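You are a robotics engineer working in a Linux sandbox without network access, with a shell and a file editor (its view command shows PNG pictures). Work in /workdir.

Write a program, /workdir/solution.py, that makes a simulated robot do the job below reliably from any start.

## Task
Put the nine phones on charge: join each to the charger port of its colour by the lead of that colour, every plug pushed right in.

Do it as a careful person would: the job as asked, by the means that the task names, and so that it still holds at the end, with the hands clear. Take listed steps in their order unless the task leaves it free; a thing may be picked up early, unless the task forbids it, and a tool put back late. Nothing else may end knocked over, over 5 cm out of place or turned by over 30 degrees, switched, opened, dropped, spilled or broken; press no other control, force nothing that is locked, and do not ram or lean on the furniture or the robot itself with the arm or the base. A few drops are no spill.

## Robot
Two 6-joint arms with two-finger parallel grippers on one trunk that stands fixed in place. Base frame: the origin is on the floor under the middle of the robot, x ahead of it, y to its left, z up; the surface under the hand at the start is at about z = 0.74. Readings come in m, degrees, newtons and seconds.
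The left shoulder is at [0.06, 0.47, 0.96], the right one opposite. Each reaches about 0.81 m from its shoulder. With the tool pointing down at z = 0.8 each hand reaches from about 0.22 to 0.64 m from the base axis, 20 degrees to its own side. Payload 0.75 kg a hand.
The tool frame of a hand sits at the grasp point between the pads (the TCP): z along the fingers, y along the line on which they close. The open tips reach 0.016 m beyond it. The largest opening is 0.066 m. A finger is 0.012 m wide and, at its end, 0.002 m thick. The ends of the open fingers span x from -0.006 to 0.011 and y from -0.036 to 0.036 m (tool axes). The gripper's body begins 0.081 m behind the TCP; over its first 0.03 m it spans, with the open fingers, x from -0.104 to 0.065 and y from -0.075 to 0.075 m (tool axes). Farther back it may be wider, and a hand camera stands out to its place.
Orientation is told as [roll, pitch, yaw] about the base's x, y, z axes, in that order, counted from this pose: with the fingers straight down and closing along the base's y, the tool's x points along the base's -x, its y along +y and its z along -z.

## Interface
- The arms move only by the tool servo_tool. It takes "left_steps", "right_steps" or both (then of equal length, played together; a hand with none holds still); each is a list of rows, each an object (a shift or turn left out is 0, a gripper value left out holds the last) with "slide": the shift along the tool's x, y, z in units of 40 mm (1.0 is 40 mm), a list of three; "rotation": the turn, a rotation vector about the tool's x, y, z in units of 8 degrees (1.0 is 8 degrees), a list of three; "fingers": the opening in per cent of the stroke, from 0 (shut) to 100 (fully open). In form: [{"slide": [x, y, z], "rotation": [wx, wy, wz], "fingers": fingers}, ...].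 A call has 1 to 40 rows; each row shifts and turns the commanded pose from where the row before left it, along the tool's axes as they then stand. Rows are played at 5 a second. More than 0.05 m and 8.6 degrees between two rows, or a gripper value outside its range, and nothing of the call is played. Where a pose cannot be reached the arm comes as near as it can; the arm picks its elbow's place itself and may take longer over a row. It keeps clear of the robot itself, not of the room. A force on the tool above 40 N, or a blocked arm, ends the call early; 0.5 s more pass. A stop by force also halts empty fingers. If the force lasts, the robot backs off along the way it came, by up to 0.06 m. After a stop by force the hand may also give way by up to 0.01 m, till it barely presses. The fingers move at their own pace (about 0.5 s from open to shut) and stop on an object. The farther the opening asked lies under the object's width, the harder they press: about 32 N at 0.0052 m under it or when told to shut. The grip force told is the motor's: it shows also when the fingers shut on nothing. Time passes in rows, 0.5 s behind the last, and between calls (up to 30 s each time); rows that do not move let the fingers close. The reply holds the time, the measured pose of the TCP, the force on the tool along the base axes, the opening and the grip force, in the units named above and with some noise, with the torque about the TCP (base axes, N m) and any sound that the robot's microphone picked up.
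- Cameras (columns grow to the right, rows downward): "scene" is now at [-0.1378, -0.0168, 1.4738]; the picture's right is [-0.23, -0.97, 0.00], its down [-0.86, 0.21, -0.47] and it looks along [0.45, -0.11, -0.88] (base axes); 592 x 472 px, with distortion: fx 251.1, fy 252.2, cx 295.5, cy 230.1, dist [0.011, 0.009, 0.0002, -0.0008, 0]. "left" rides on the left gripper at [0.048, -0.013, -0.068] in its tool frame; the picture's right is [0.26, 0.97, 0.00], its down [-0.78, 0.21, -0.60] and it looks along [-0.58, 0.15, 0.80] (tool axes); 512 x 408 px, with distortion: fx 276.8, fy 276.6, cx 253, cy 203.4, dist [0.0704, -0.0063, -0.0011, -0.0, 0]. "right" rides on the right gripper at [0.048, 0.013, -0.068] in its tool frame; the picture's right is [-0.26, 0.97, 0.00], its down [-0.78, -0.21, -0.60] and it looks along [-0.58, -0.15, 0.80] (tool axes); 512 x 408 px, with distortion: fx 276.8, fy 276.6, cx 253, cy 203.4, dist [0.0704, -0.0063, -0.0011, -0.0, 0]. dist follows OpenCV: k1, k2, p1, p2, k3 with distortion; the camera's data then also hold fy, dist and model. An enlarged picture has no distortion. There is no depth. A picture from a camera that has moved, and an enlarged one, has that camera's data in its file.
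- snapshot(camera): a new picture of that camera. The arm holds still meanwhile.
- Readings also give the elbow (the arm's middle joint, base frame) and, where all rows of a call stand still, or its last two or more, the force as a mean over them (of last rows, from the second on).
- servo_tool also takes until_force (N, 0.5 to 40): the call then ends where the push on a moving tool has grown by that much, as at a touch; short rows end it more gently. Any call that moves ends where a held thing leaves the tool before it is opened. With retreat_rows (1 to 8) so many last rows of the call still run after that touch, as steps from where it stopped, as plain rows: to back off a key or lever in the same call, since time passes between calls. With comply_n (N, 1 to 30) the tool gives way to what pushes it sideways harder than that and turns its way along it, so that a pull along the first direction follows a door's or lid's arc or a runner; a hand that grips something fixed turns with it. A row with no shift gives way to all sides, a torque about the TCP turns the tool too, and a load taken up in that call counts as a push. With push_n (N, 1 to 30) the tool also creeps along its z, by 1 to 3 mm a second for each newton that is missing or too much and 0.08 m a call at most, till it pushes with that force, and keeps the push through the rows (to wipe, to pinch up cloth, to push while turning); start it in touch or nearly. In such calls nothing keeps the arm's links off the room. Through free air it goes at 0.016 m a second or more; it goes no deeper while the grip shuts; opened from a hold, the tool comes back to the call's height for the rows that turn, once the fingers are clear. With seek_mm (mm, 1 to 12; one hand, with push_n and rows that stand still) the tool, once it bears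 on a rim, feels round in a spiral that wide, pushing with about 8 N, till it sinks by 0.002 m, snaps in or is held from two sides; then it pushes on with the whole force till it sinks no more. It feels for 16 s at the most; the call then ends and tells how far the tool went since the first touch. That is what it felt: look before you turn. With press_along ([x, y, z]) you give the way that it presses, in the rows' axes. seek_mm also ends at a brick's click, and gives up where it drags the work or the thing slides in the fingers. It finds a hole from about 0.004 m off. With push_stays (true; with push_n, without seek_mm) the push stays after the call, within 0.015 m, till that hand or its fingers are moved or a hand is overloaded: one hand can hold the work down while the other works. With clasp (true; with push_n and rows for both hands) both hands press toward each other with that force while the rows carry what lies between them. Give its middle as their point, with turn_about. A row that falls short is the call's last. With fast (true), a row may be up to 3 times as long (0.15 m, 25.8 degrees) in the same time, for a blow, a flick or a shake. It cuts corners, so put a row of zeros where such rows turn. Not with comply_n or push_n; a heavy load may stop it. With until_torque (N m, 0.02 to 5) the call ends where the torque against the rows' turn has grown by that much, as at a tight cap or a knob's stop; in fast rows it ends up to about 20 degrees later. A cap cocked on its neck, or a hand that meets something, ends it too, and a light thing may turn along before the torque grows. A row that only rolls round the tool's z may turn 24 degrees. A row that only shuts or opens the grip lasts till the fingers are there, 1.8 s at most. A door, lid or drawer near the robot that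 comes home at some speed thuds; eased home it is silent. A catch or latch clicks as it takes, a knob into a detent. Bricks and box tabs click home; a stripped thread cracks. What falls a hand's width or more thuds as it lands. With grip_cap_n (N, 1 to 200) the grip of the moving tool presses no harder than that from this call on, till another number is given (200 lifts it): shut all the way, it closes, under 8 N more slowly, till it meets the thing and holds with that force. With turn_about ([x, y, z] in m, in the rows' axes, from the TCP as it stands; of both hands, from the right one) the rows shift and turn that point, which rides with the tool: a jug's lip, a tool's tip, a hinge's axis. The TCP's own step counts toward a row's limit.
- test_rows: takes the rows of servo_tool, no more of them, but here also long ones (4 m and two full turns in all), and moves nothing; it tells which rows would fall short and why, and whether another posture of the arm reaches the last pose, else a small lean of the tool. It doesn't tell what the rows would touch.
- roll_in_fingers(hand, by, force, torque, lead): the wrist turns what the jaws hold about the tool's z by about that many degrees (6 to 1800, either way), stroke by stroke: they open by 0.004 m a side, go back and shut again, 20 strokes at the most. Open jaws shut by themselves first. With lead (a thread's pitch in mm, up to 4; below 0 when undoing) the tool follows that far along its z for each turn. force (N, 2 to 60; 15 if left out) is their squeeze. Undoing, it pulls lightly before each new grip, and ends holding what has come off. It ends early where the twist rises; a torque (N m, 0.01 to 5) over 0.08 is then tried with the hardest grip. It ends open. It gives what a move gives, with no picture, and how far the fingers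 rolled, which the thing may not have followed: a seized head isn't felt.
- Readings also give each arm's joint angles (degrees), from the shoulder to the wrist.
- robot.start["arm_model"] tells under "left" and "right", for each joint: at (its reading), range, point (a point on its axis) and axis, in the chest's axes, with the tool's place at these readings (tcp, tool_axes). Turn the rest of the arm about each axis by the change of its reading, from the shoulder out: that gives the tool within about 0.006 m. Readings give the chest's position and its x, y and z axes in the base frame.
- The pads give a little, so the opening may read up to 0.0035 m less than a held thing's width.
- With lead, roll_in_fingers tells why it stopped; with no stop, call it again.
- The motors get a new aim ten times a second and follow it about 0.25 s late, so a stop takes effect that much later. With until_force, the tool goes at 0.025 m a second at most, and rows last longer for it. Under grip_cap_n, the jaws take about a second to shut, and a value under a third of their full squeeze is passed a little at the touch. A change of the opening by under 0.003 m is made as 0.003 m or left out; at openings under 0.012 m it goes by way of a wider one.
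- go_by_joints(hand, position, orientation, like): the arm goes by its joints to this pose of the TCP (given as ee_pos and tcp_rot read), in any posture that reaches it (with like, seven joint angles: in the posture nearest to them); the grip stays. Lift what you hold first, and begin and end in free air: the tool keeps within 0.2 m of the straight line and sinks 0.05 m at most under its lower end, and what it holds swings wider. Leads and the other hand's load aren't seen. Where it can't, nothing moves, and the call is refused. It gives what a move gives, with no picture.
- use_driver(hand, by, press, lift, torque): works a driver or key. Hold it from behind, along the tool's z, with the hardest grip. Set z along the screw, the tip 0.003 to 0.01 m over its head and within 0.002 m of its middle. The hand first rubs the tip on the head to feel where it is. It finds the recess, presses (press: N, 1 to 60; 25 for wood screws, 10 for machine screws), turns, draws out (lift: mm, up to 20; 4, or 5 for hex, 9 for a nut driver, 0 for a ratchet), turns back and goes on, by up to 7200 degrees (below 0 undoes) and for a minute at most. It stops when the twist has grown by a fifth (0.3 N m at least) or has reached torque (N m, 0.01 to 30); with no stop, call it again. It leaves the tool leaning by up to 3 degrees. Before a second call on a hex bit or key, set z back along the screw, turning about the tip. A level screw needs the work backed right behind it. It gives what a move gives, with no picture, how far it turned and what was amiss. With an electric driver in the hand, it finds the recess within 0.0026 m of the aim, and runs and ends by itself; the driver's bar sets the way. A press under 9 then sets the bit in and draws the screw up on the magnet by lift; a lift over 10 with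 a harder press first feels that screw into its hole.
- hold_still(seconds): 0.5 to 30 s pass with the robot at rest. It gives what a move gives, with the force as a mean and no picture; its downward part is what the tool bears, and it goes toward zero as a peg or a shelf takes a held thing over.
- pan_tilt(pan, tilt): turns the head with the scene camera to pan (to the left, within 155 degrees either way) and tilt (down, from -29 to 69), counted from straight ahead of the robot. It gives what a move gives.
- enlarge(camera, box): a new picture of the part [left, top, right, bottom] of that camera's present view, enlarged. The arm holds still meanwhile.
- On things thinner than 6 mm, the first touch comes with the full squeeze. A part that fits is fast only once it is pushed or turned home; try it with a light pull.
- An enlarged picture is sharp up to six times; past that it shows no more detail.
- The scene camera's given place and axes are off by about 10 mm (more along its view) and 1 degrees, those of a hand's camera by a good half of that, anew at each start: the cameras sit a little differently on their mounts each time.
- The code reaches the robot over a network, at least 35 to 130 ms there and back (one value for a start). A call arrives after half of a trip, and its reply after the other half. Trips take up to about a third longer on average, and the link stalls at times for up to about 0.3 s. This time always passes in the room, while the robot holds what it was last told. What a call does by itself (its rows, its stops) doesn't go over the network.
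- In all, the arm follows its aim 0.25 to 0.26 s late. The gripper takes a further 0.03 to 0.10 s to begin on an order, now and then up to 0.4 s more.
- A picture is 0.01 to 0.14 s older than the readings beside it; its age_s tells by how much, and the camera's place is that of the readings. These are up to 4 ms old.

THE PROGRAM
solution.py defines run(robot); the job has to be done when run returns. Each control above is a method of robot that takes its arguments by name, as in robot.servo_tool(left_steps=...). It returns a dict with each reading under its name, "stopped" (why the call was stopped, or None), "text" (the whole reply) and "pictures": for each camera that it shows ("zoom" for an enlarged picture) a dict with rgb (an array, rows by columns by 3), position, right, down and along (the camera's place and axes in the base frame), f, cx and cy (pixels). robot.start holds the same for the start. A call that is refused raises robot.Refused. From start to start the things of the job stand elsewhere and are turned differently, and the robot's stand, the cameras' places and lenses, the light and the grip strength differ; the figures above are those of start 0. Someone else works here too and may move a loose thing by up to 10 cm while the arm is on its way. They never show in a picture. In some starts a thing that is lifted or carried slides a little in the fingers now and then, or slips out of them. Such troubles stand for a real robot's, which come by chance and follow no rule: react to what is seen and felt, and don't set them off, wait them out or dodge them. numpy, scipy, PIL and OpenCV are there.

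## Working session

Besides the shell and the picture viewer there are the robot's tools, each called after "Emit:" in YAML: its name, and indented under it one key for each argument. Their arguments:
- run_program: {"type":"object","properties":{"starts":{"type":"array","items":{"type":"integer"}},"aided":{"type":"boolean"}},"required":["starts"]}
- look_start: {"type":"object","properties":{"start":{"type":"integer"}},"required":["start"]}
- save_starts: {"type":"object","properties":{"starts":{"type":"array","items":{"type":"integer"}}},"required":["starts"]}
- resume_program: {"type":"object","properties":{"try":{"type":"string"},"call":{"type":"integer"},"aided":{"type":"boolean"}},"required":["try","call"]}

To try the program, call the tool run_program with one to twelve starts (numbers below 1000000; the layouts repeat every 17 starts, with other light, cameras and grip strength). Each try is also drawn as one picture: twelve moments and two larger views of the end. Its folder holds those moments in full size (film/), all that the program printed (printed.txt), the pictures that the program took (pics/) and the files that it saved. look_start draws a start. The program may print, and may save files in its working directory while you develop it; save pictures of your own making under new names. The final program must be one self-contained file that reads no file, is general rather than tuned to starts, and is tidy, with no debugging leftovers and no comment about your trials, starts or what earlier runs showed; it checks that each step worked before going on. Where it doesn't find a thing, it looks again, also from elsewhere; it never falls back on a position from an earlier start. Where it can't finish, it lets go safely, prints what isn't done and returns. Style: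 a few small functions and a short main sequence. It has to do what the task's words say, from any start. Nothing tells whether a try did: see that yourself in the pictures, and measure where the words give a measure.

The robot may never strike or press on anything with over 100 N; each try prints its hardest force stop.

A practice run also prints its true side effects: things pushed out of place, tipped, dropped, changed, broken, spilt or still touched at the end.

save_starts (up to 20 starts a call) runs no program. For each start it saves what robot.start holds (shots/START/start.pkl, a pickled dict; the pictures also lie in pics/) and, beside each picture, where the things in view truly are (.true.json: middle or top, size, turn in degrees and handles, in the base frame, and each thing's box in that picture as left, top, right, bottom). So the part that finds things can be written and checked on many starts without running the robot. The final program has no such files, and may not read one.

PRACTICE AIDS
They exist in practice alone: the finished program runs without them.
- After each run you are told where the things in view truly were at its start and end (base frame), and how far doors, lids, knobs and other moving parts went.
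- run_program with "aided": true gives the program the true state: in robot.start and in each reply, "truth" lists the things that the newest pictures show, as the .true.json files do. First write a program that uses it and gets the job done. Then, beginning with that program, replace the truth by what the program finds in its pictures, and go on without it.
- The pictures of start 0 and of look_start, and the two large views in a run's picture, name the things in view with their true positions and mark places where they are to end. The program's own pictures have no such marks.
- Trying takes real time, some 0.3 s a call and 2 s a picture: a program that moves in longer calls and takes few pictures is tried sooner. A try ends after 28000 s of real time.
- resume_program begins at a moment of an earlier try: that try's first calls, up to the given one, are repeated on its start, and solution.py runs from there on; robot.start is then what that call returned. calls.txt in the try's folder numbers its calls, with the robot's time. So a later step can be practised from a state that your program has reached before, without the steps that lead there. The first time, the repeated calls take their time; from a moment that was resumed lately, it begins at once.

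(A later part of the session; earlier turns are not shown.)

View /workdir/tmp/a.png

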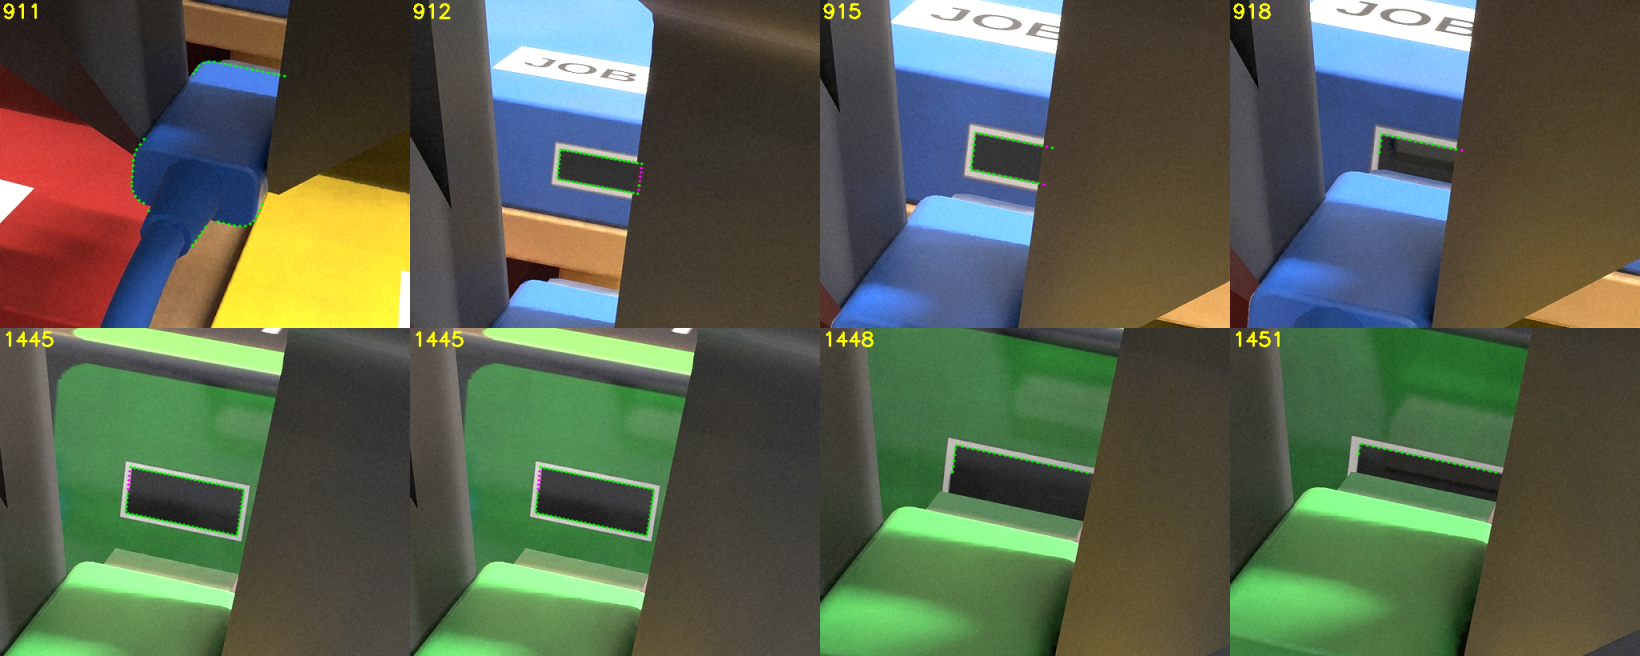

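```bash
cd /workdir; cat src/a_geom.py src/b_arm.py src/c_model.py
```

```text
"""Join nine phones to a charger, each by the lead of its colour."""
import cv2
import numpy as np
from scipy.ndimage import map_coordinates
from scipy.optimize import least_squares
from scipy.spatial.transform import Rotation

MM = 0.001
X, Y, Z = np.eye(3)
inv, norm, rad = np.linalg.inv, np.linalg.norm, np.radians


class Trouble(Exception):
    """A step did not work out."""


# ---------------------------------------------------------------- geometry

def frame(position=(0, 0, 0), turn=(0, 0, 0)):
    """A 4x4 pose from a position and a rotation vector."""
    pose = np.eye(4)
    pose[:3, :3] = cv2.Rodrigues(np.array(turn, float))[0]
    pose[:3, 3] = position
    return pose


def turn_of(pose):
    return cv2.Rodrigues(np.ascontiguousarray(pose[:3, :3]))[0][:, 0]


def frame_from_axes(position, axes):
    u, _, vt = np.linalg.svd(np.transpose(axes))
    pose = frame(position)
    pose[:3, :3] = u @ vt
    return pose


def apply(pose, points):
    return np.asarray(points) @ pose[:3, :3].T + pose[:3, 3]


def shifted(pose, shift):
    return frame(shift) @ pose


def between(a, b, share):
    pose = a @ frame(turn=share * turn_of(inv(a) @ b))
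    pose[:3, 3] = a[:3, 3] + share * (b - a)[:3, 3]
    return pose


def heading_of(pose):
    return np.arctan2(pose[1, 0], pose[0, 0])


FINGERS_DOWN = np.diag([-1.0, 1.0, -1.0, 1.0])


def hand_pose(position, lean, heading=0.0):
    """The tool with its fingers leaning forward by `lean` degrees from straight down."""
    return frame(position, heading * Z) @ frame(turn=-rad(lean) * Y) @ FINGERS_DOWN


def difference(a, b):
    """Shift and turn from pose a to pose b, along the axes of a."""
    step = inv(a) @ b
    return np.r_[step[:3, 3], turn_of(step)]


def level(pose):
    return frame(pose[:3, 3], heading_of(pose) * Z)


def grid(xs, ys, z):
    return np.stack(np.broadcast_arrays(xs[:, None], ys[None, :], z), -1)


def box_around(point, half):
    return point + np.array([[x, y, z] for x in (-1, 1) for y in (-1, 1) for z in (-1, 1)]) * half


# ---------------------------------------------------------------- arms

STROKE = 0.066
JOINTS = [0, 1, 3, 4, 5, 6]
STIFFNESS = np.array([100.0, 200.0, 215.0, 67.0, 123.0, 60.0])   # N m per radian
STICKY = np.array([1, 1, 1, 0, 0, 0])                            # joints whose friction is worth leading
SCATTER = rad([0.06, 0.12, 0.17, 0.3, 0.3, 0.3])                 # how well a joint repeats


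class Chain:
    """Kinematics of one arm. The true joint angles are the motors' plus `offsets`."""

    def __init__(self, start, side):
        model = start["arm_model"][side]
        chest = frame_from_axes(start["chest position"], start["chest axes"])
        self.zero, self.offsets = rad(model["at"])[JOINTS], np.zeros(6)
        self.low, self.high = rad(model["range"])[JOINTS].T
        self.low[2:5], self.high[3] = rad([22, -135, 9]), rad(135)   # keep off the stretched elbow and wrist
        self.points = apply(chest, model["point"])[JOINTS]
        axes = np.array(model["axis"])[JOINTS] @ chest[:3, :3].T
        self.axes = axes / norm(axes, axis=1)[:, None]
        self.tool = chest @ frame_from_axes(model["tcp"], model["tool_axes"])

    def forward(self, q):
        """The tool's pose and the Jacobian."""
        pose, axes, points = np.eye(4), [], []
        for axis, point, angle in zip(self.axes, self.points, q + self.offsets - self.zero):
            axes.append(pose[:3, :3] @ axis)
            points.append(apply(pose, point))
            joint = frame(turn=axis * angle)
            joint[:3, 3] = point - joint[:3, :3] @ point
            pose = pose @ joint
        pose = pose @ self.tool
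        return pose, np.r_[np.cross(axes, pose[:3, 3] - points).T, np.transpose(axes)]

    def inverse(self, goal, q):
        """The joint angles near q that reach the goal, or None."""
        for _ in range(25):
            pose, jacobian = self.forward(q)
            error = np.r_[(goal - pose)[:3, 3], turn_of(goal @ inv(pose))]
            step = np.linalg.solve(jacobian.T @ jacobian + 1e-6 * np.eye(6), jacobian.T @ error)
            q = q + step * min(1, 0.5 / (np.abs(step).max() + 1e-12))
            if np.abs(error).max() < 1e-4:
                return q
        return None

    def solve(self, goal):
        """The joint angles for the goal with the elbow up and the wrist bent down, or None."""
        outward = apply(goal, -0.2 * Z) - self.points[1]
        if norm(outward) > 0.63:
            return None
        bearing = np.arctan2(outward[1], outward[0])
        roll = (np.pi - np.arctan2(-goal[0, 1], goal[1, 1]) + bearing) % (2 * np.pi) - np.pi
        q = self.inverse(goal, np.r_[bearing, rad([25, 100, 0, 50]), roll])
        if q is not None and q[4] < 0:
            q = q + [0, 0, 0, np.pi, -2 * q[4], np.pi]
        return None if q is None else (q + np.pi) % (2 * np.pi) - np.pi

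    def margin(self, q):
        """Degrees to the nearest limit of a joint."""
        return -90.0 if q is None else np.degrees(np.minimum(q - self.low, self.high - q).min())


class Arm:
    """One arm, with the command that it trails and the play that its joints have."""

    def __init__(self, robot, side):
        self.robot, self.side, self.sign = robot, side, 1 if side == "left" else -1
        self.motors, self.chain = Chain(robot.start, side), Chain(robot.start, side)
        self.friction = rad([[0, 0.27], [-1.0, 0.72], [-0.45, 0.42], [0, 0], [0, 0], [0, 0]])
        self.doubt = np.array([np.diag(rad([0.3, 0.12]) ** 2)] * 6)
        self.heard = ""
        self.read(robot.start)
        self.aim = self.goal = self.q

    @property
    def pose(self):
        return self.chain.forward(self.q)[0]

    def read(self, reply):
        self.reply = reply #DBG
        turn = Rotation.from_euler("xyz", reply[self.side + "_tcp_rot"], degrees=True).as_rotvec()
        self.q = rad(reply[self.side + "_joint angles"])[JOINTS]
        self.refine(frame(reply[self.side + "_ee_pos"], turn) @ FINGERS_DOWN)
        self.width = reply[self.side + "_width"]
        self.heard += reply.get("heard") or ""

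    def refine(self, reading):
        """Take the joint angles from a reading of the tool's pose, which is the finer of the two."""
        finer = self.motors.inverse(reading, self.q)
        if finer is not None and np.abs(finer - self.q).max() < rad(3):
            self.q = finer

    def anchor(self, q):
        """Give the arm an absolute command, so that it is known again."""
        self.aim, self.goal = q + self.lead(0), q
        pose = self.motors.forward(self.aim)[0]
        angles = Rotation.from_matrix((pose @ FINGERS_DOWN)[:3, :3]).as_euler("xyz", degrees=True)
        try:
            self.read(self.robot.go_by_joints(hand=self.side, position=pose[:3, 3].tolist(), orientation=angles.tolist(),
                                              like=np.insert(np.degrees(self.aim), 2, 0).tolist()))
        except self.robot.Refused:
            say('ANCHOR REFUSED') #DBG
            self.aim = self.goal = self.q

    def rows(self, path):
        """The rows that take the command through these joint angles."""
        rows, last = [], self.motors.forward(self.aim)[0]
        for q in path:
            pose = self.motors.forward(q)[0]
            step = difference(last, pose)
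            for parts in range(int(max(norm(step[:3]) / 0.049, norm(step[3:]) / rad(8.4))) + 1, 0, -1):
                stop = between(last, pose, 1 / parts)
                step, last = difference(last, stop), stop
                rows.append({"slide": (step[:3] / 0.04).tolist(), "rotation": (step[3:] / rad(8)).tolist()})
        return rows

    def play(self, path, opening=None):
        """Send the arm through these joint angles, one per row."""
        rows = self.rows(path)
        self.aim = path[-1]
        if opening is not None:
            rows[0]["fingers"] = min(100, opening / STROKE * 100)
        for first in range(0, len(rows), 40):
            before = self.q #DBG
            reply = self.robot.servo_tool(**{self.side + "_steps": rows[first:first + 40]})
            self.read(reply)
            note('play', side=self.side, path=np.array(path), q0=before, q=self.q, t=reply['time']) #DBG
            if reply["stopped"]:
                say('STOPPED', reply["stopped"]) #DBG
                self.anchor(self.q)
                raise Trouble("the %s arm was stopped" % self.side)

    def reach(self, goal, near=None):
        q = self.chain.solve(goal) if near is None else self.chain.inverse(goal, near)
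        if self.chain.margin(q) < 0.3:
            raise Trouble("a pose is out of the %s arm's reach" % self.side)
        return q

    def eased(self, pose):
        """This pose, turned as little as it takes for the joints to reach it with ease."""
        outward = pose[:2, 3] - self.chain.points[0, :2]
        easy = hand_pose(pose[:3, 3], np.interp(norm(outward), (0.25, 0.7), (0, 55)), np.arctan2(outward[1], outward[0]))
        for share in np.linspace(0, 1, 13):
            if self.chain.margin(self.chain.solve(between(pose, easy, share))) > 4:
                break
        return between(pose, easy, share)

    def at_height(self, pose, z):
        return self.eased(shifted(pose, (z - pose[2, 3]) * Z))

    def strain(self, *poses):
        """0 if the joints reach all these poses with ease, more near their limits, infinite beyond."""
        margin = 90
        for pose in poses:
            margin = min(margin, self.chain.margin(self.chain.solve(pose)))
            if margin < 3:
                return np.inf
        return max(0, 12 - margin) / 5

    def lead(self, way):
        """How far the command has to lie from joints that are to move this way."""
        return self.friction[:, 0] + way * self.friction[:, 1]

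    def learn(self, way, travel):
        """A Kalman step on each joint's sag and friction."""
        self.doubt[:, 0, 0] += (0.01 * travel + rad(0.02)) ** 2
        seen = np.c_[np.ones(6), way]
        reach = np.einsum("jab,jb->ja", self.doubt, seen)
        gain = reach / ((seen * reach).sum(1) + SCATTER ** 2)[:, None]
        gain[(way == 0) & (STICKY == 1)] = 0
        self.friction += gain * np.clip(self.aim - self.q - self.lead(way), -rad(1), rad(1))[:, None]
        self.doubt -= gain[:, :, None] * reach[:, None, :]

    def move(self, *goals, step=0.04, opening=None):
        """Go through free air to each goal in turn; the joints take the straight way."""
        begin, path = self.q, [self.goal]
        for goal in goals:
            q, apart = self.reach(goal), difference(self.chain.forward(path[-1])[0], goal)
            count = int(max(norm(apart[:3]) / step, norm(apart[3:]) / rad(7), np.abs(q - path[-1]).max() / rad(10))) + 1
            path += list(np.linspace(path[-1], q, count + 1)[1:])
        way = np.sign(path[-1] - path[-2]) * (np.abs(path[-1] - path[-2]) > rad(0.3)) * STICKY
        self.goal = path[-1]
        self.play([q + self.lead(0) for q in path[1:-1]] + [self.goal + self.lead(way)], opening)
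        if np.abs(self.q - self.goal).max() > rad(5):
            say('SHORT', np.degrees(self.q - self.goal)) #DBG
            self.anchor(self.q)
            raise Trouble("the %s arm fell short" % self.side)
        self.learn(way, np.abs(self.q - begin).max())

    def glide(self, command, rows=1):
        rows = max(rows, int(np.abs(command - self.aim).max() / rad(2)) + 1)
        self.play(list(np.linspace(self.aim, command, rows + 1)[1:]))

    def nudge(self, goal, free=True):
        """A short, exact move."""
        self.goal = self.reach(goal, self.q)
        way = np.sign(self.goal - self.q) * (np.abs(self.goal - self.q) > rad(0.015)) * STICKY
        self.glide(self.goal + self.lead(way))
        if free:
            self.learn(way, 0)

    def push(self, goal, along, force):
        """Bear toward the goal: the command lies as far beyond it as this force bends the joints."""
        self.goal = self.reach(goal, self.q)
        jacobian = self.chain.forward(self.goal)[1]
        way = np.clip(np.linalg.solve(jacobian, np.r_[along, 0, 0, 0]) / 0.3, -1, 1) * STICKY
        self.glide(self.goal + self.lead(way) + jacobian[:3].T @ along * force / STIFFNESS, 2)

    def relax(self):
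        """Bring the command back to where the arm is."""
        self.goal = self.q
        self.glide(self.q + self.lead(0), 3)

    def fingers(self, opening):
        """Set the opening, in metres."""
        self.play([self.aim] * 3, opening)
        if opening == 0 or abs(self.width - opening) > 2 * MM:
            self.read(self.robot.hold_still(seconds=0.5))


# ---------------------------------------------------------------- the things

TABLE = 0.74
NAMES = ["red", "blue", "yellow", "green", "pink", "orange", "teal", "white", "purple"]
WHITE, WOOD = NAMES.index("white"), len(NAMES)
# Colours in units of the grey mat: the nine leads, then the wood.
TINTS = np.array([[1.66, 0.4, 0.33], [0.55, 0.9, 1.6], [2.04, 1.71, 0.3], [0.67, 1.3, 0.67], [2.1, 1.35, 1.55],
                  [2.0, 1.02, 0.3], [0.37, 1.12, 1.11], [2.2, 2.2, 2.15], [1.08, 0.7, 1.39], [1.35, 1.08, 0.81]])
PITCH = 0.043
SPAN = 0.045   # how far to the right of the large plug the small one comes to lie
PORT_HEIGHT = 0.021
PLATE = 0.013   # how far a charger port's coloured plate reaches below it
SHELVES = np.array([[0.041, 0, 0.034], [0.0815, 0, 0.0715]])   # from a charger port to the phone above it
# Outline of a fingertip in the tool frame, with y counted outward from the opening.
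FINGER = np.array([[-17, 3.1, -14], [-6, 0, 16], [3.8, 0, 16.3], [3.8, 1.55, 16.3], [6.5, 9, 1]]) * MM
# The charger and the two shelves in the station's frame, and the robot's foot in the base frame, as boxes.
STATION = np.array([[[0, -222, -21], [33, 222, 18]], [[35, -222, -21], [250, 222, 39]], [[78, -178, 39], [250, 178, 78]]]) * MM
FOOT = np.array([[[-0.3, -1, 0], [0.195, 1, 0.835]]])
# Points on the outside of a half-open gripper with its cameras, in the tool frame.
GRIPPER = np.array([[x, y * side, z] for side in (1, -1) for x, y, z in (
    (-6, 16, 16), (4, 16, 16), (-12, 23, -2), (7, 23, -2), (-20, 30, -22), (15, 30, -22), (-25, 36, -45), (22, 36, -45),
    (-18, 75, -75), (18, 75, -75), (-18, 50, -75), (18, 50, -75), (-104, 25, -90), (-55, 25, -90), (65, 25, -68))]) * MM


def clearance(points, boxes):
    return norm(np.maximum(np.maximum(boxes[:, None, 0] - points, points - boxes[:, None, 1]), 0), axis=2).min()


def rounded(x, width, height, radius):
    angles = np.linspace(0, np.pi / 2, 4)
    return [[x, sy * (width / 2 - radius * (1 - np.cos(a))), sz * (height / 2 - radius * (1 - np.sin(a)))]
            for sy in (1, -1) for sz in (1, -1) for a in angles]


class Kind:
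    """A kind of plug and its port. A plug's frame lies at the foot of its nose, x along the nose."""

    def __init__(self, name, body, nose, port, entered):
        self.name = name
        self.entered = entered * MM   # a tip that gets this deep under a light push has found the hole
        self.length, self.width, self.height = np.array(body) * MM
        self.nose, nose_width, nose_height = np.array(nose) * MM
        self.port = np.array(port) * MM   # half width and half height inside the rim
        bevel = 0.25 * MM
        self.body = np.vstack([rounded(x, self.width - 2 * inset, self.height - 2 * inset, 1.8 * MM - inset) for x, inset in
                               ((0, bevel), (-bevel, 0), (bevel - self.length, 0), (-self.length, bevel))])
        self.sleeve = np.array(rounded(-self.length, 5.9 * MM, 5.9 * MM, 2.95 * MM)
                               + rounded(-self.length - 8 * MM, 4.5 * MM, 4.5 * MM, 2.25 * MM))
        self.metal = np.array(rounded(0, nose_width, nose_height, 0) + rounded(self.nose, nose_width, nose_height, 0))
        self.middle = -self.length / 2 * X
        self.box = box_around(self.middle, [self.length / 2 + 0.009, self.width / 2 + 0.003, self.height / 2 + 0.003])


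LARGE = Kind("large", (21.9, 16, 8.03), (9, 12, 4.5), (6.6, 2.82), 3)
SMALL = Kind("small", (19.85, 12, 6.55), (6.5, 8.3, 2.5), (4.73, 1.8), 4.5)


def port_place(colour, kind):
    """A port's frame in the station's, whose origin is the charger's middle port; x leads into the port."""
    return frame((4 - colour) * PITCH * Y + (SHELVES[colour % 2] if kind is SMALL else 0))


def lying(kind, x, y):
    """A plug flat on the table with its nose ahead, in the station's frame."""
    return frame((x, y, kind.height / 2 - PORT_HEIGHT))


def plug_name(colour, kind):
    return "the %s %s plug" % (NAMES[colour], kind.name)
```

```bash
cd /workdir; cat src/d_vision.py src/e_hand.py
```

```text
# ---------------------------------------------------------------- pictures

class Picture:
    def __init__(self, shot, pose, grey):
        self.rgb = shot["rgb"].astype(np.float32) / np.float32(grey)
        self.place(pose)
        self.focal, self.centre = shot["f"], np.array([shot["cx"], shot["cy"]])
        self.size = np.array(self.rgb.shape[1::-1])
        self.call = shot.get('call') #DBG

    def place(self, pose):
        self.pose, self.eye, self.into_camera = pose, pose[:3, 3], inv(pose)

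    def project(self, points):
        local = apply(self.into_camera, points)
        return local[..., :2] / np.maximum(local[..., 2:], 1e-3) * self.focal + self.centre

    def border(self, pixels):
        """How far inside the picture the pixels lie."""
        return np.minimum(pixels, self.size - 1 - pixels).min(-1)

    def pixels_per_mm(self, point):
        return self.focal * MM / norm(point - self.eye)


def camera_pose(shot):
    return frame_from_axes(shot["position"], [shot["right"], shot["down"], shot["along"]])


class Camera:
    def __init__(self, robot, name, shot):
        self.robot, self.name = robot, name
        self.raw = Picture(shot, np.eye(4), 1)
        self.grey = np.full(3, 100.0)

    def enlarge(self, pose, points):
        """An enlarged picture that takes in these points, the camera being at about this pose."""
        pixels = self.raw.project(apply(inv(pose), points))
        size = self.raw.size
        low, high = np.clip(pixels.min(0), 0, size), np.clip(pixels.max(0), 0, size)
        half = size / 2 * np.clip(((high - low) / size).max(), 1 / 6, 1)
        middle = np.clip((low + high) / 2, half, size - half)
        box = np.r_[middle - half, middle + half].round().astype(int).tolist()
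        shot = self.robot.enlarge(camera=self.name, box=box)["pictures"]["zoom"]
        return Picture(shot, camera_pose(shot), self.grey)

    def balance(self, picture, points):
        """Take the colour of the mat at these points for grey."""
        pixels = picture.project(points)
        u, v = pixels[picture.border(pixels) > 0].astype(int).T
        self.grey = self.grey * np.median(picture.rgb[v, u], axis=0)


def resample(image, pixels):
    pixels = pixels.astype(np.float32)
    return cv2.remap(image, pixels[..., 0], pixels[..., 1], cv2.INTER_LINEAR)


def tinted(rgb, colour):
    """How much of that colour each pixel has: 1 for the plain colour, 0 for grey or, with white, for black."""
    if colour == WHITE:
        return rgb.min(2) / np.float32(TINTS[WHITE].min())
    hue = TINTS[colour] - TINTS[colour].mean()
    other = np.cross(hue, np.ones(3) / np.sqrt(3))
    return (rgb @ np.float32(hue) - np.abs(rgb @ np.float32(other))) / np.float32(hue @ hue)


def name_colours(rgb):
    """For each pixel the index of its tint, or -1; glare may have added white to a lead's colour."""
    light = norm(rgb, axis=2) / np.sqrt(3) + 1e-6
    labels, best = np.full(light.shape, -1), np.full(light.shape, np.cos(rad(10)))
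    for colour, tint in enumerate(TINTS):
        for glare in (0, 0.35, 0.8) if colour != WOOD else (0,):
            shade = tint + glare
            likeness = rgb @ np.float32(shade / norm(shade)) / (light * np.sqrt(3))
            better = (likeness > best) & (light > (0.4 * norm(shade) if glare else 0.2))
            labels[better], best[better] = colour, likeness[better]
    around = cv2.medianBlur(np.clip(light * 80, 0, 255).astype(np.uint8), 51) / 80
    labels[(labels == WHITE) & (light < np.maximum(1.45 * around, 0.85))] = -1
    return labels


class TopView:
    """Pictures laid on a level plane at one pixel a millimetre, each pixel named by its colour."""

    def __init__(self, pictures, low, high, z):
        self.points = grid(np.arange(low[0], high[0], MM), np.arange(low[1], high[1], MM), z)
        self.eye = pictures[0].eye
        self.rgb = np.zeros(self.points.shape, np.float32)
        depth = np.zeros(self.points.shape[:2])
        for picture in pictures:
            pixels = picture.project(self.points)
            smooth = cv2.GaussianBlur(picture.rgb, (0, 0), 0.4 * max(1, picture.pixels_per_mm(self.points.mean((0, 1)))))
            better = picture.border(pixels) > depth
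            self.rgb[better], depth[better] = resample(smooth, pixels)[better], picture.border(pixels)[better]
        self.seen = depth > 0
        self.labels = name_colours(self.rgb)

    def index(self, points):
        return (np.asarray(points) - self.points[0, 0])[..., :2] / MM

    def shadow(self, bodies):
        """What these convex bodies hide."""
        mask = np.zeros(self.labels.shape, np.uint8)
        for body in bodies:
            rays = body - self.eye
            flat = self.eye + rays * (self.points[0, 0, 2] - self.eye[2]) / np.minimum(rays[:, 2:], -MM)
            cv2.fillConvexPoly(mask, cv2.convexHull(self.index(flat)[:, ::-1].round().astype(np.int32)), 1)
        return mask > 0


# ---------------------------------------------------------------- fitting outlines

def hull_samples(picture, pose, corners, spacing):
    """Points along the outline of a convex body, with their outward normals in the picture."""
    pixels = picture.project(apply(pose, corners))
    ring = cv2.convexHull(pixels.astype(np.float32), returnPoints=False)[:, 0]
    return line_samples(picture, pose, corners[np.r_[ring, ring[0]]], pixels.mean(0), spacing)


def line_samples(picture, pose, corners, inside, spacing):
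    pixels = picture.project(apply(pose, corners))
    edges = np.diff(pixels, axis=0)
    lengths = norm(edges, axis=1) + 1e-9
    normals = edges[:, ::-1] * [1, -1] / lengths[:, None]
    normals *= np.sign(((pixels[:-1] - inside) * normals).sum(1))[:, None]
    ends = np.cumsum(lengths)
    stations = np.arange(spacing / 2, ends[-1], spacing)
    edge = np.searchsorted(ends, stations)
    back = ((ends[edge] - stations) / lengths[edge])[:, None]
    return corners[edge] * back + corners[edge + 1] * (1 - back), normals[edge]


def uncovered(picture, points, covers, clearance):
    """Which points are in the picture and not behind one of the convex covers."""
    pixels = picture.project(points)
    free = picture.border(pixels) > 3
    for cover in covers:
        hull = cv2.convexHull(picture.project(cover).astype(np.float32))
        free &= np.array([cv2.pointPolygonTest(hull, (u, v), True) < -clearance for u, v in pixels.tolist()], bool)
    return free


def find_edges(image, pixels, normals, reach):
    """Along each normal, where the image falls most steeply, and how steeply."""
    steps = np.linspace(-reach, reach, 21)
    lines = pixels[:, None] + steps[:, None] * normals[:, None]
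    sideways = normals[:, None, ::-1] * [1.5, -1.5]
    smooth = cv2.GaussianBlur(image, (0, 0), max(0.8, reach / 10))
    values = sum(map_coordinates(smooth, (lines + k * sideways).T[::-1], order=1, mode="nearest").T for k in (-1, 0, 1))
    fall = np.maximum(-np.gradient(values / 3, axis=1), 0)
    peak = (fall * np.exp(-(steps / reach) ** 2)).argmax(1)
    top = fall[np.arange(len(fall)), peak]
    weight = np.maximum(fall - top[:, None] / 2, 1e-9) * (np.abs(np.arange(21) - peak[:, None]) <= 4)
    return weight @ steps / weight.sum(1), top


def fit_outline(picture, image, outline, pose, expected, spread, reaches):
    """Move a pose till its outline lies on the image's edges; returns it with the share of the outline that does.

    `spread` tells how far, along its own axes, the pose may lie from the expected one; `reaches` are in mm."""
    share = 0.0
    for reach in reaches:
        points, normals = outline(pose)
        if len(points) < 8:
            return pose, 0.0
        scale = picture.pixels_per_mm(apply(pose, points.mean(0)))
        reach = max(reach * scale, 3)
        pixels = picture.project(apply(pose, points))
        offsets, strength = find_edges(image, pixels, normals, reach)
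        trust = np.minimum(1, strength / (np.percentile(strength, 70) / 2 + 1e-9)) ** 2
        jacobian = np.array([((picture.project(apply(pose @ frame(e[:3], e[3:]), points)) - pixels) * normals).sum(1)
                             for e in 1e-5 * np.eye(6)]).T / 1e-5
        drift, step, noise = difference(expected, pose), np.zeros(6), max(0.7, reach / 8)
        for tolerance in (6, 3, 1.5, 1, 1):
            weight = trust / (1 + ((jacobian @ step - offsets) / (tolerance * noise)) ** 2) ** 2 / (3 * noise) ** 2
            step = np.linalg.solve(jacobian.T @ (jacobian * weight[:, None]) + np.diag(1 / spread ** 2),
                                   jacobian.T @ (weight * offsets) - drift / spread ** 2)
        pose = pose @ frame(step[:3], step[3:])
        share = np.mean((np.abs(jacobian @ step - offsets) < max(0.7, 0.07 * scale)) & (trust > 0.1))
    note('fit', pic=picture.call, px=picture.project(apply(pose, points)), found=pixels + offsets[:, None] * normals, share=share) #DBG
    return pose, share


def spread_of(millimetres, degrees):
    return np.r_[np.broadcast_to(millimetres, 3) * MM, rad(np.broadcast_to(degrees, 3))]


# ---------------------------------------------------------------- fingers

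def finger_corners(width, side):
    return (FINGER + width / 2 * Y) * [1, side, 1]


def finger_cover(tool, width, side):
    """A convex body that hides what a finger hides."""
    upper = np.array([[-25, 5, -40], [-15, 35, -40], [13, 26, -30], [22, 8, -30]]) * MM
    return apply(tool, np.r_[finger_corners(width, side), (upper + width / 2 * Y) * [1, side, 1]])


def fit_fingers(picture, tool, width):
    """The pose of the tool as this picture shows it."""
    def outline(pose):
        parts = []
        for side in (1, -1):
            corners = finger_corners(width, side)
            inside = picture.project(apply(pose, corners)).mean(0)
            parts.append(line_samples(picture, pose, corners, inside, 5))
        points, normals = map(np.vstack, zip(*parts))
        keep = uncovered(picture, apply(pose, points), [], 0)
        return points[keep], normals[keep]

    image = -np.log(picture.rgb.max(2) + 0.2)
    sight = (tool[:3, 3] - picture.eye) / norm(tool[:3, 3] - picture.eye)
    return max((fit_outline(picture, image, outline, shifted(tool, far * MM * sight), tool, spread_of(10, 0.4),
                            (7, 5, 3, 2, 1, 0.5)) for far in (-12, 0, 12)), key=lambda fit: fit[1])


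# ---------------------------------------------------------------- plugs

def plug_template(kind, heading, sight):
    """What a plug that lies this way covers in a top view."""
    mask = np.zeros((64, 64), np.uint8)
    cable = kind.sleeve * [1, 0.7, 0.7] - 5 * MM * X
    for part in (kind.body, kind.sleeve, cable):
        points = apply(frame(turn=heading * Z), part - kind.middle)
        flat = points[:, :2] - points[:, 2:] * sight[:2] / sight[2]
        hull = cv2.convexHull(np.round((flat[:, ::-1] / MM + 32) * 8).astype(np.int32))
        cv2.fillConvexPoly(mask, hull, 1, cv2.LINE_8, 3)
    return cv2.erode(mask, np.ones((2, 2), np.uint8)).astype(np.float32)


def station_bodies(station):
    return [apply(station, box_around((low + high) / 2, (high - low) / 2)) for low, high in STATION]


def find_plugs(view, colour, allowed):
    """Each blob of that colour, as {kind: (score, pose)}."""
    mask = ((view.labels == colour) & allowed).astype(np.uint8)
    cores = cv2.morphologyEx(mask, cv2.MORPH_OPEN, cv2.getStructuringElement(cv2.MORPH_ELLIPSE, (7, 7)))
    _, _, stats, centres = cv2.connectedComponentsWithStats(cores)
    padded, blobs = np.pad(mask, 40).astype(np.float32), []
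    for area, (column, row) in zip(stats[1:, 4], centres[1:].round().astype(int)):
        if not 60 < area < 1100:
            continue
        patch, sight, blob = padded[row:row + 80, column:column + 80], view.points[row, column] - view.eye, {}
        for kind in (LARGE, SMALL):
            blob[kind] = 0, None
            for heading in rad(np.arange(-180, 180, 6)):
                template = plug_template(kind, heading, sight)
                hits = cv2.matchTemplate(patch, template, cv2.TM_CCORR)
                near = cv2.matchTemplate(patch, cv2.dilate(template, np.ones((7, 7), np.uint8)), cv2.TM_CCORR)
                _, score, _, (dc, dr) = cv2.minMaxLoc(hits / (template.sum() + near - hits))
                if score > blob[kind][0]:
                    middle = view.points[row, column] + np.array([dr - 8, dc - 8, 0]) * MM
                    blob[kind] = score, frame(middle, heading * Z) @ frame(-kind.middle)
        blobs.append(blob)
    return blobs


def fit_plug(picture, colour, kind, pose, expected, spread, held=False):
    """Fit a plug's body and sleeve. A held one hides the far finger, whose pad dents its edge."""
    covers = picture.fingers[:1] if held else picture.fingers

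    def outline(pose):
        scale = picture.pixels_per_mm(pose[:3, 3])
        parts = []
        for part, other in ((kind.body, kind.sleeve), (kind.sleeve, kind.body)):
            points, normals = hull_samples(picture, pose, part, 0.6 * scale)
            keep = uncovered(picture, apply(pose, points), covers + [apply(pose, other)], 0.4 * scale)
            keep &= points[:, 0] > -kind.length - 7.5 * MM
            if held:
                keep &= (np.abs(points[:, 1]) < kind.width / 2 - 2 * MM) | (np.abs(points[:, 0] + 10 * MM) > 7 * MM)
            parts.append((points[keep], normals[keep]))
        return tuple(map(np.vstack, zip(*parts)))

    return fit_outline(picture, tinted(picture.rgb, colour), outline, pose, expected, spread, (3, 2, 1.2, 0.7, 0.4, 0.3))


# ---------------------------------------------------------------- ports

def find_station(pictures, low, high):
    """The station's pose, from the lower edges of the nine coloured plates, and how much of them shows."""
    view = TopView(pictures, low, high, TABLE + PORT_HEIGHT - PLATE)
    edge = np.r_[np.full((8, 30), -1 / 240), np.full((14, 30), 1 / 420)]
    plates = [cv2.filter2D((view.labels == colour).astype(np.float32), -1, edge, anchor=(15, 8)) for colour in range(9)]
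    best = 0, frame()
    for heading in rad(np.arange(-12, 13)):
        steps = np.outer(4 - np.arange(9), [-np.sin(heading), np.cos(heading)]) * PITCH / MM
        score = sum(np.roll(plate, -step.round().astype(int), (0, 1)) for plate, step in zip(plates, steps)) / 9
        if score.max() > best[0]:
            best = score.max(), frame(view.points[np.unravel_index(score.argmax(), score.shape)] + PLATE * Z, heading * Z)
    return best


def find_port(picture, colour, kind, port, reach):
    """The middle of the dark hole in that colour which lies within reach in the port's plane, or None."""
    cell, margin = 0.25 * MM, 44
    steps = np.arange(-margin - int(reach / cell), margin + int(reach / cell) + 1) * cell
    points = apply(port, steps[None, :, None] * Y + steps[:, None, None] * Z)
    patch = resample(picture.rgb, picture.project(points))
    across, up = (kind.port / cell).round().astype(int)
    paint = np.minimum(tinted(patch, colour), 1)
    bars, posts = cv2.blur(paint, (2 * across + 1, 5)), cv2.blur(paint, (5, 2 * up + 1))
    around = np.min([np.roll(bars, k * (up + 6), 0) for k in (1, -1)] + [np.roll(posts, k * (across + 7), 1) for k in (1, -1)], 0)
    inside = cv2.blur(patch.max(2) / TINTS[colour].max(), (2 * across - 1, 2 * up - 1))
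    score, points = ((around - inside) / (around.clip(0) + 0.15))[margin:-margin, margin:-margin], points[margin:-margin, margin:-margin]
    best = points[np.unravel_index(score.argmax(), score.shape)]
    weight = np.maximum(score - 0.6 * score.max(), 0) * (norm(points - best, axis=2) < 3 * MM)
    find_port.score = score.max() #DBG
    return np.tensordot(weight, points) / weight.sum() if score.max() > 0.2 else None


def fit_port(picture, kind, pose, expected, spread, covers):
    """Fit the inner edge of a port's rim."""
    def outline(pose):
        scale = picture.pixels_per_mm(pose[:3, 3])
        points, normals = hull_samples(picture, pose, np.array(rounded(0, *2 * kind.port, 0)), max(3, 0.5 * scale))
        keep = uncovered(picture, apply(pose, points), covers, 0.7 * scale)
        return points[keep], normals[keep]

    return fit_outline(picture, -picture.rgb.min(2), outline, pose, expected, spread, (1, 0.7, 0.5, 0.4))

# ---------------------------------------------------------------- an arm with its camera

# Views of the ports: how far to the hand's side, heading, lean, how far back and how high.
VIEWS = [(0.06, 0, 30, 0.1, 0.08), (0.14, 0, 35, 0.07, 0.05), (0.13, 25, 25, 0.09, 0.08), (0.06, -30, 30, 0.08, 0.07),
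         (0.12, 0, 12, 0.07, 0.12)]


class SeeingArm(Arm):
    """An arm that looks through its hand's camera and learns where the station is."""

    def __init__(self, robot, side):
        super().__init__(robot, side)
        shot = robot.start["pictures"][side]
        self.camera = Camera(robot, side, shot)
        self.seat = self.mount = inv(self.pose) @ camera_pose(shot)
        self.station = None

    def look(self, points):
        picture = self.camera.enlarge(self.pose @ self.seat, points)
        self.refine(picture.pose @ inv(self.mount))
        picture.place(self.pose @ self.seat)
        picture.fingers = [finger_cover(self.pose, self.width, side) for side in (-self.sign, self.sign)]
        note('cam', pose=picture.pose, grey=self.camera.grey, tool=self.pose, fingers=picture.fingers, width=self.width, q=self.q, side=self.side) #DBG
        return picture

    def find_fingers(self, station):
        """Learn the camera's grey from the mat and its true seat from the fingertips."""
        mat = apply(station, grid(np.arange(-0.1, 0.2, 0.01), self.sign * np.arange(0.26, 0.42, 0.01), -PORT_HEIGHT))
        self.camera.balance(self.look(mat.reshape(-1, 3)), mat)
        best = 0.4
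        for opening in (0.04, 0.025, 0.05, 0.032):
            self.fingers(opening)
            picture = self.look(apply(self.pose, box_around(6 * MM * Z, [0.012, opening / 2 + 0.012, 0.012])))
            seen, share = fit_fingers(picture, self.pose, self.width)
            say(self.side, 'fingers', round(share, 2), difference(self.pose, seen) * U) #DBG
            if share > best - 0.1:
                self.seat, best = inv(seen) @ picture.pose, max(best, share)
                if share > 0.8 and norm(difference(self.pose, seen)[:3]) < 2 * MM:
                    return

    def sight_ports(self, picture, reach):
        """Each port that the picture shows: its place in the station, and where the camera sees it."""
        found = []
        for colour in range(9):
            for kind in (LARGE, SMALL):
                port = self.station @ port_place(colour, kind)
                middle = find_port(picture, colour, kind, port, reach) if picture.border(picture.project(port[:3, 3])) > 0 else None
                if middle is not None:
                    port[:3, 3] = middle
                    port, share = fit_port(picture, kind, port, port, spread_of(8, 3), picture.fingers)
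                    if share > 0.6:
                        found.append((port_place(colour, kind)[:3, 3], apply(picture.into_camera, port[:3, 3])))
        return np.array(found).reshape(-1, 2, 3)

    def adjust(self, sightings, expected):
        """Choose the joints' offsets and the station's pose that explain the sightings; returns the misses in mm."""
        spread = np.r_[rad([0.7, 0.7, 0.7, 3.5, 2, 3]), 0.03, 0.03, rad(1.2)]

        def misses(values):
            self.chain.offsets, (x, y, turn) = (values * spread)[:6], (values * spread)[6:]
            self.station = expected @ frame((x, y, 0), turn * Z)
            points = [(apply(inv(self.chain.forward(q)[0] @ self.seat) @ self.station, found[:, 0]), found[:, 1])
                      for q, found in sightings]
            return np.vstack([point * seen[:, 2:] / point[:, 2:] - seen for point, seen in points])[:, :2].ravel() / MM

        values = np.zeros(9)
        for tolerance in (10, 3, 0.6):
            def costs(values):
                miss = misses(values) / tolerance
                return np.r_[miss / (1 + miss ** 2) ** 0.4, values]
            values = least_squares(costs, values, max_nfev=15).x
        return norm(misses(values).reshape(-1, 2), axis=1)

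    def calibrate(self, guess):
        """Look at the ports from several sides, to learn where they are and how the joints differ from their readings."""
        sightings, expected, good = [], guess, 0
        for aside, heading, lean, back, height in VIEWS * 2:
            y = self.sign * max(self.sign * guess[1, 3] + aside, aside - 0.04)
            target = np.array([(guess if self.station is None else self.station)[0, 3], y, TABLE + 0.05])
            goal = frame(target, self.sign * rad(heading) * Z) @ hand_pose((-back, 0, height), lean)
            if self.chain.margin(self.chain.solve(goal)) < 2:
                continue
            self.move(goal, opening=STROKE)
            if not good:
                _, seen = find_station([self.look(box_around(guess[:3, 3], 0.25))], guess[:2, 3] - (0.08, 0.3), guess[:2, 3] + (0.08, 0.3))
                self.station = expected = frame(seen[:3, 3], heading_of(guess) * Z)
                target[0] = expected[0, 3]
            picture = self.look(box_around(target + 0.02 * X, [0.02, 0.07, 0.045]))
            found = self.sight_ports(picture, 0.02)
            if len(found) >= 3:
                sightings.append((self.q, found))
                misses = self.adjust(sightings, expected)
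                good = np.sum(misses < 1)
                say(self.side, 'view', heading, len(found), good, np.median(misses), np.degrees(self.chain.offsets), self.station[:3, 3] * 1e3, np.degrees(heading_of(self.station))) #DBG
            if len(sightings) >= 4 and good >= 16:
                return
        if good < 6:
            raise Trouble("the %s hand does not see the ports" % self.side)
```

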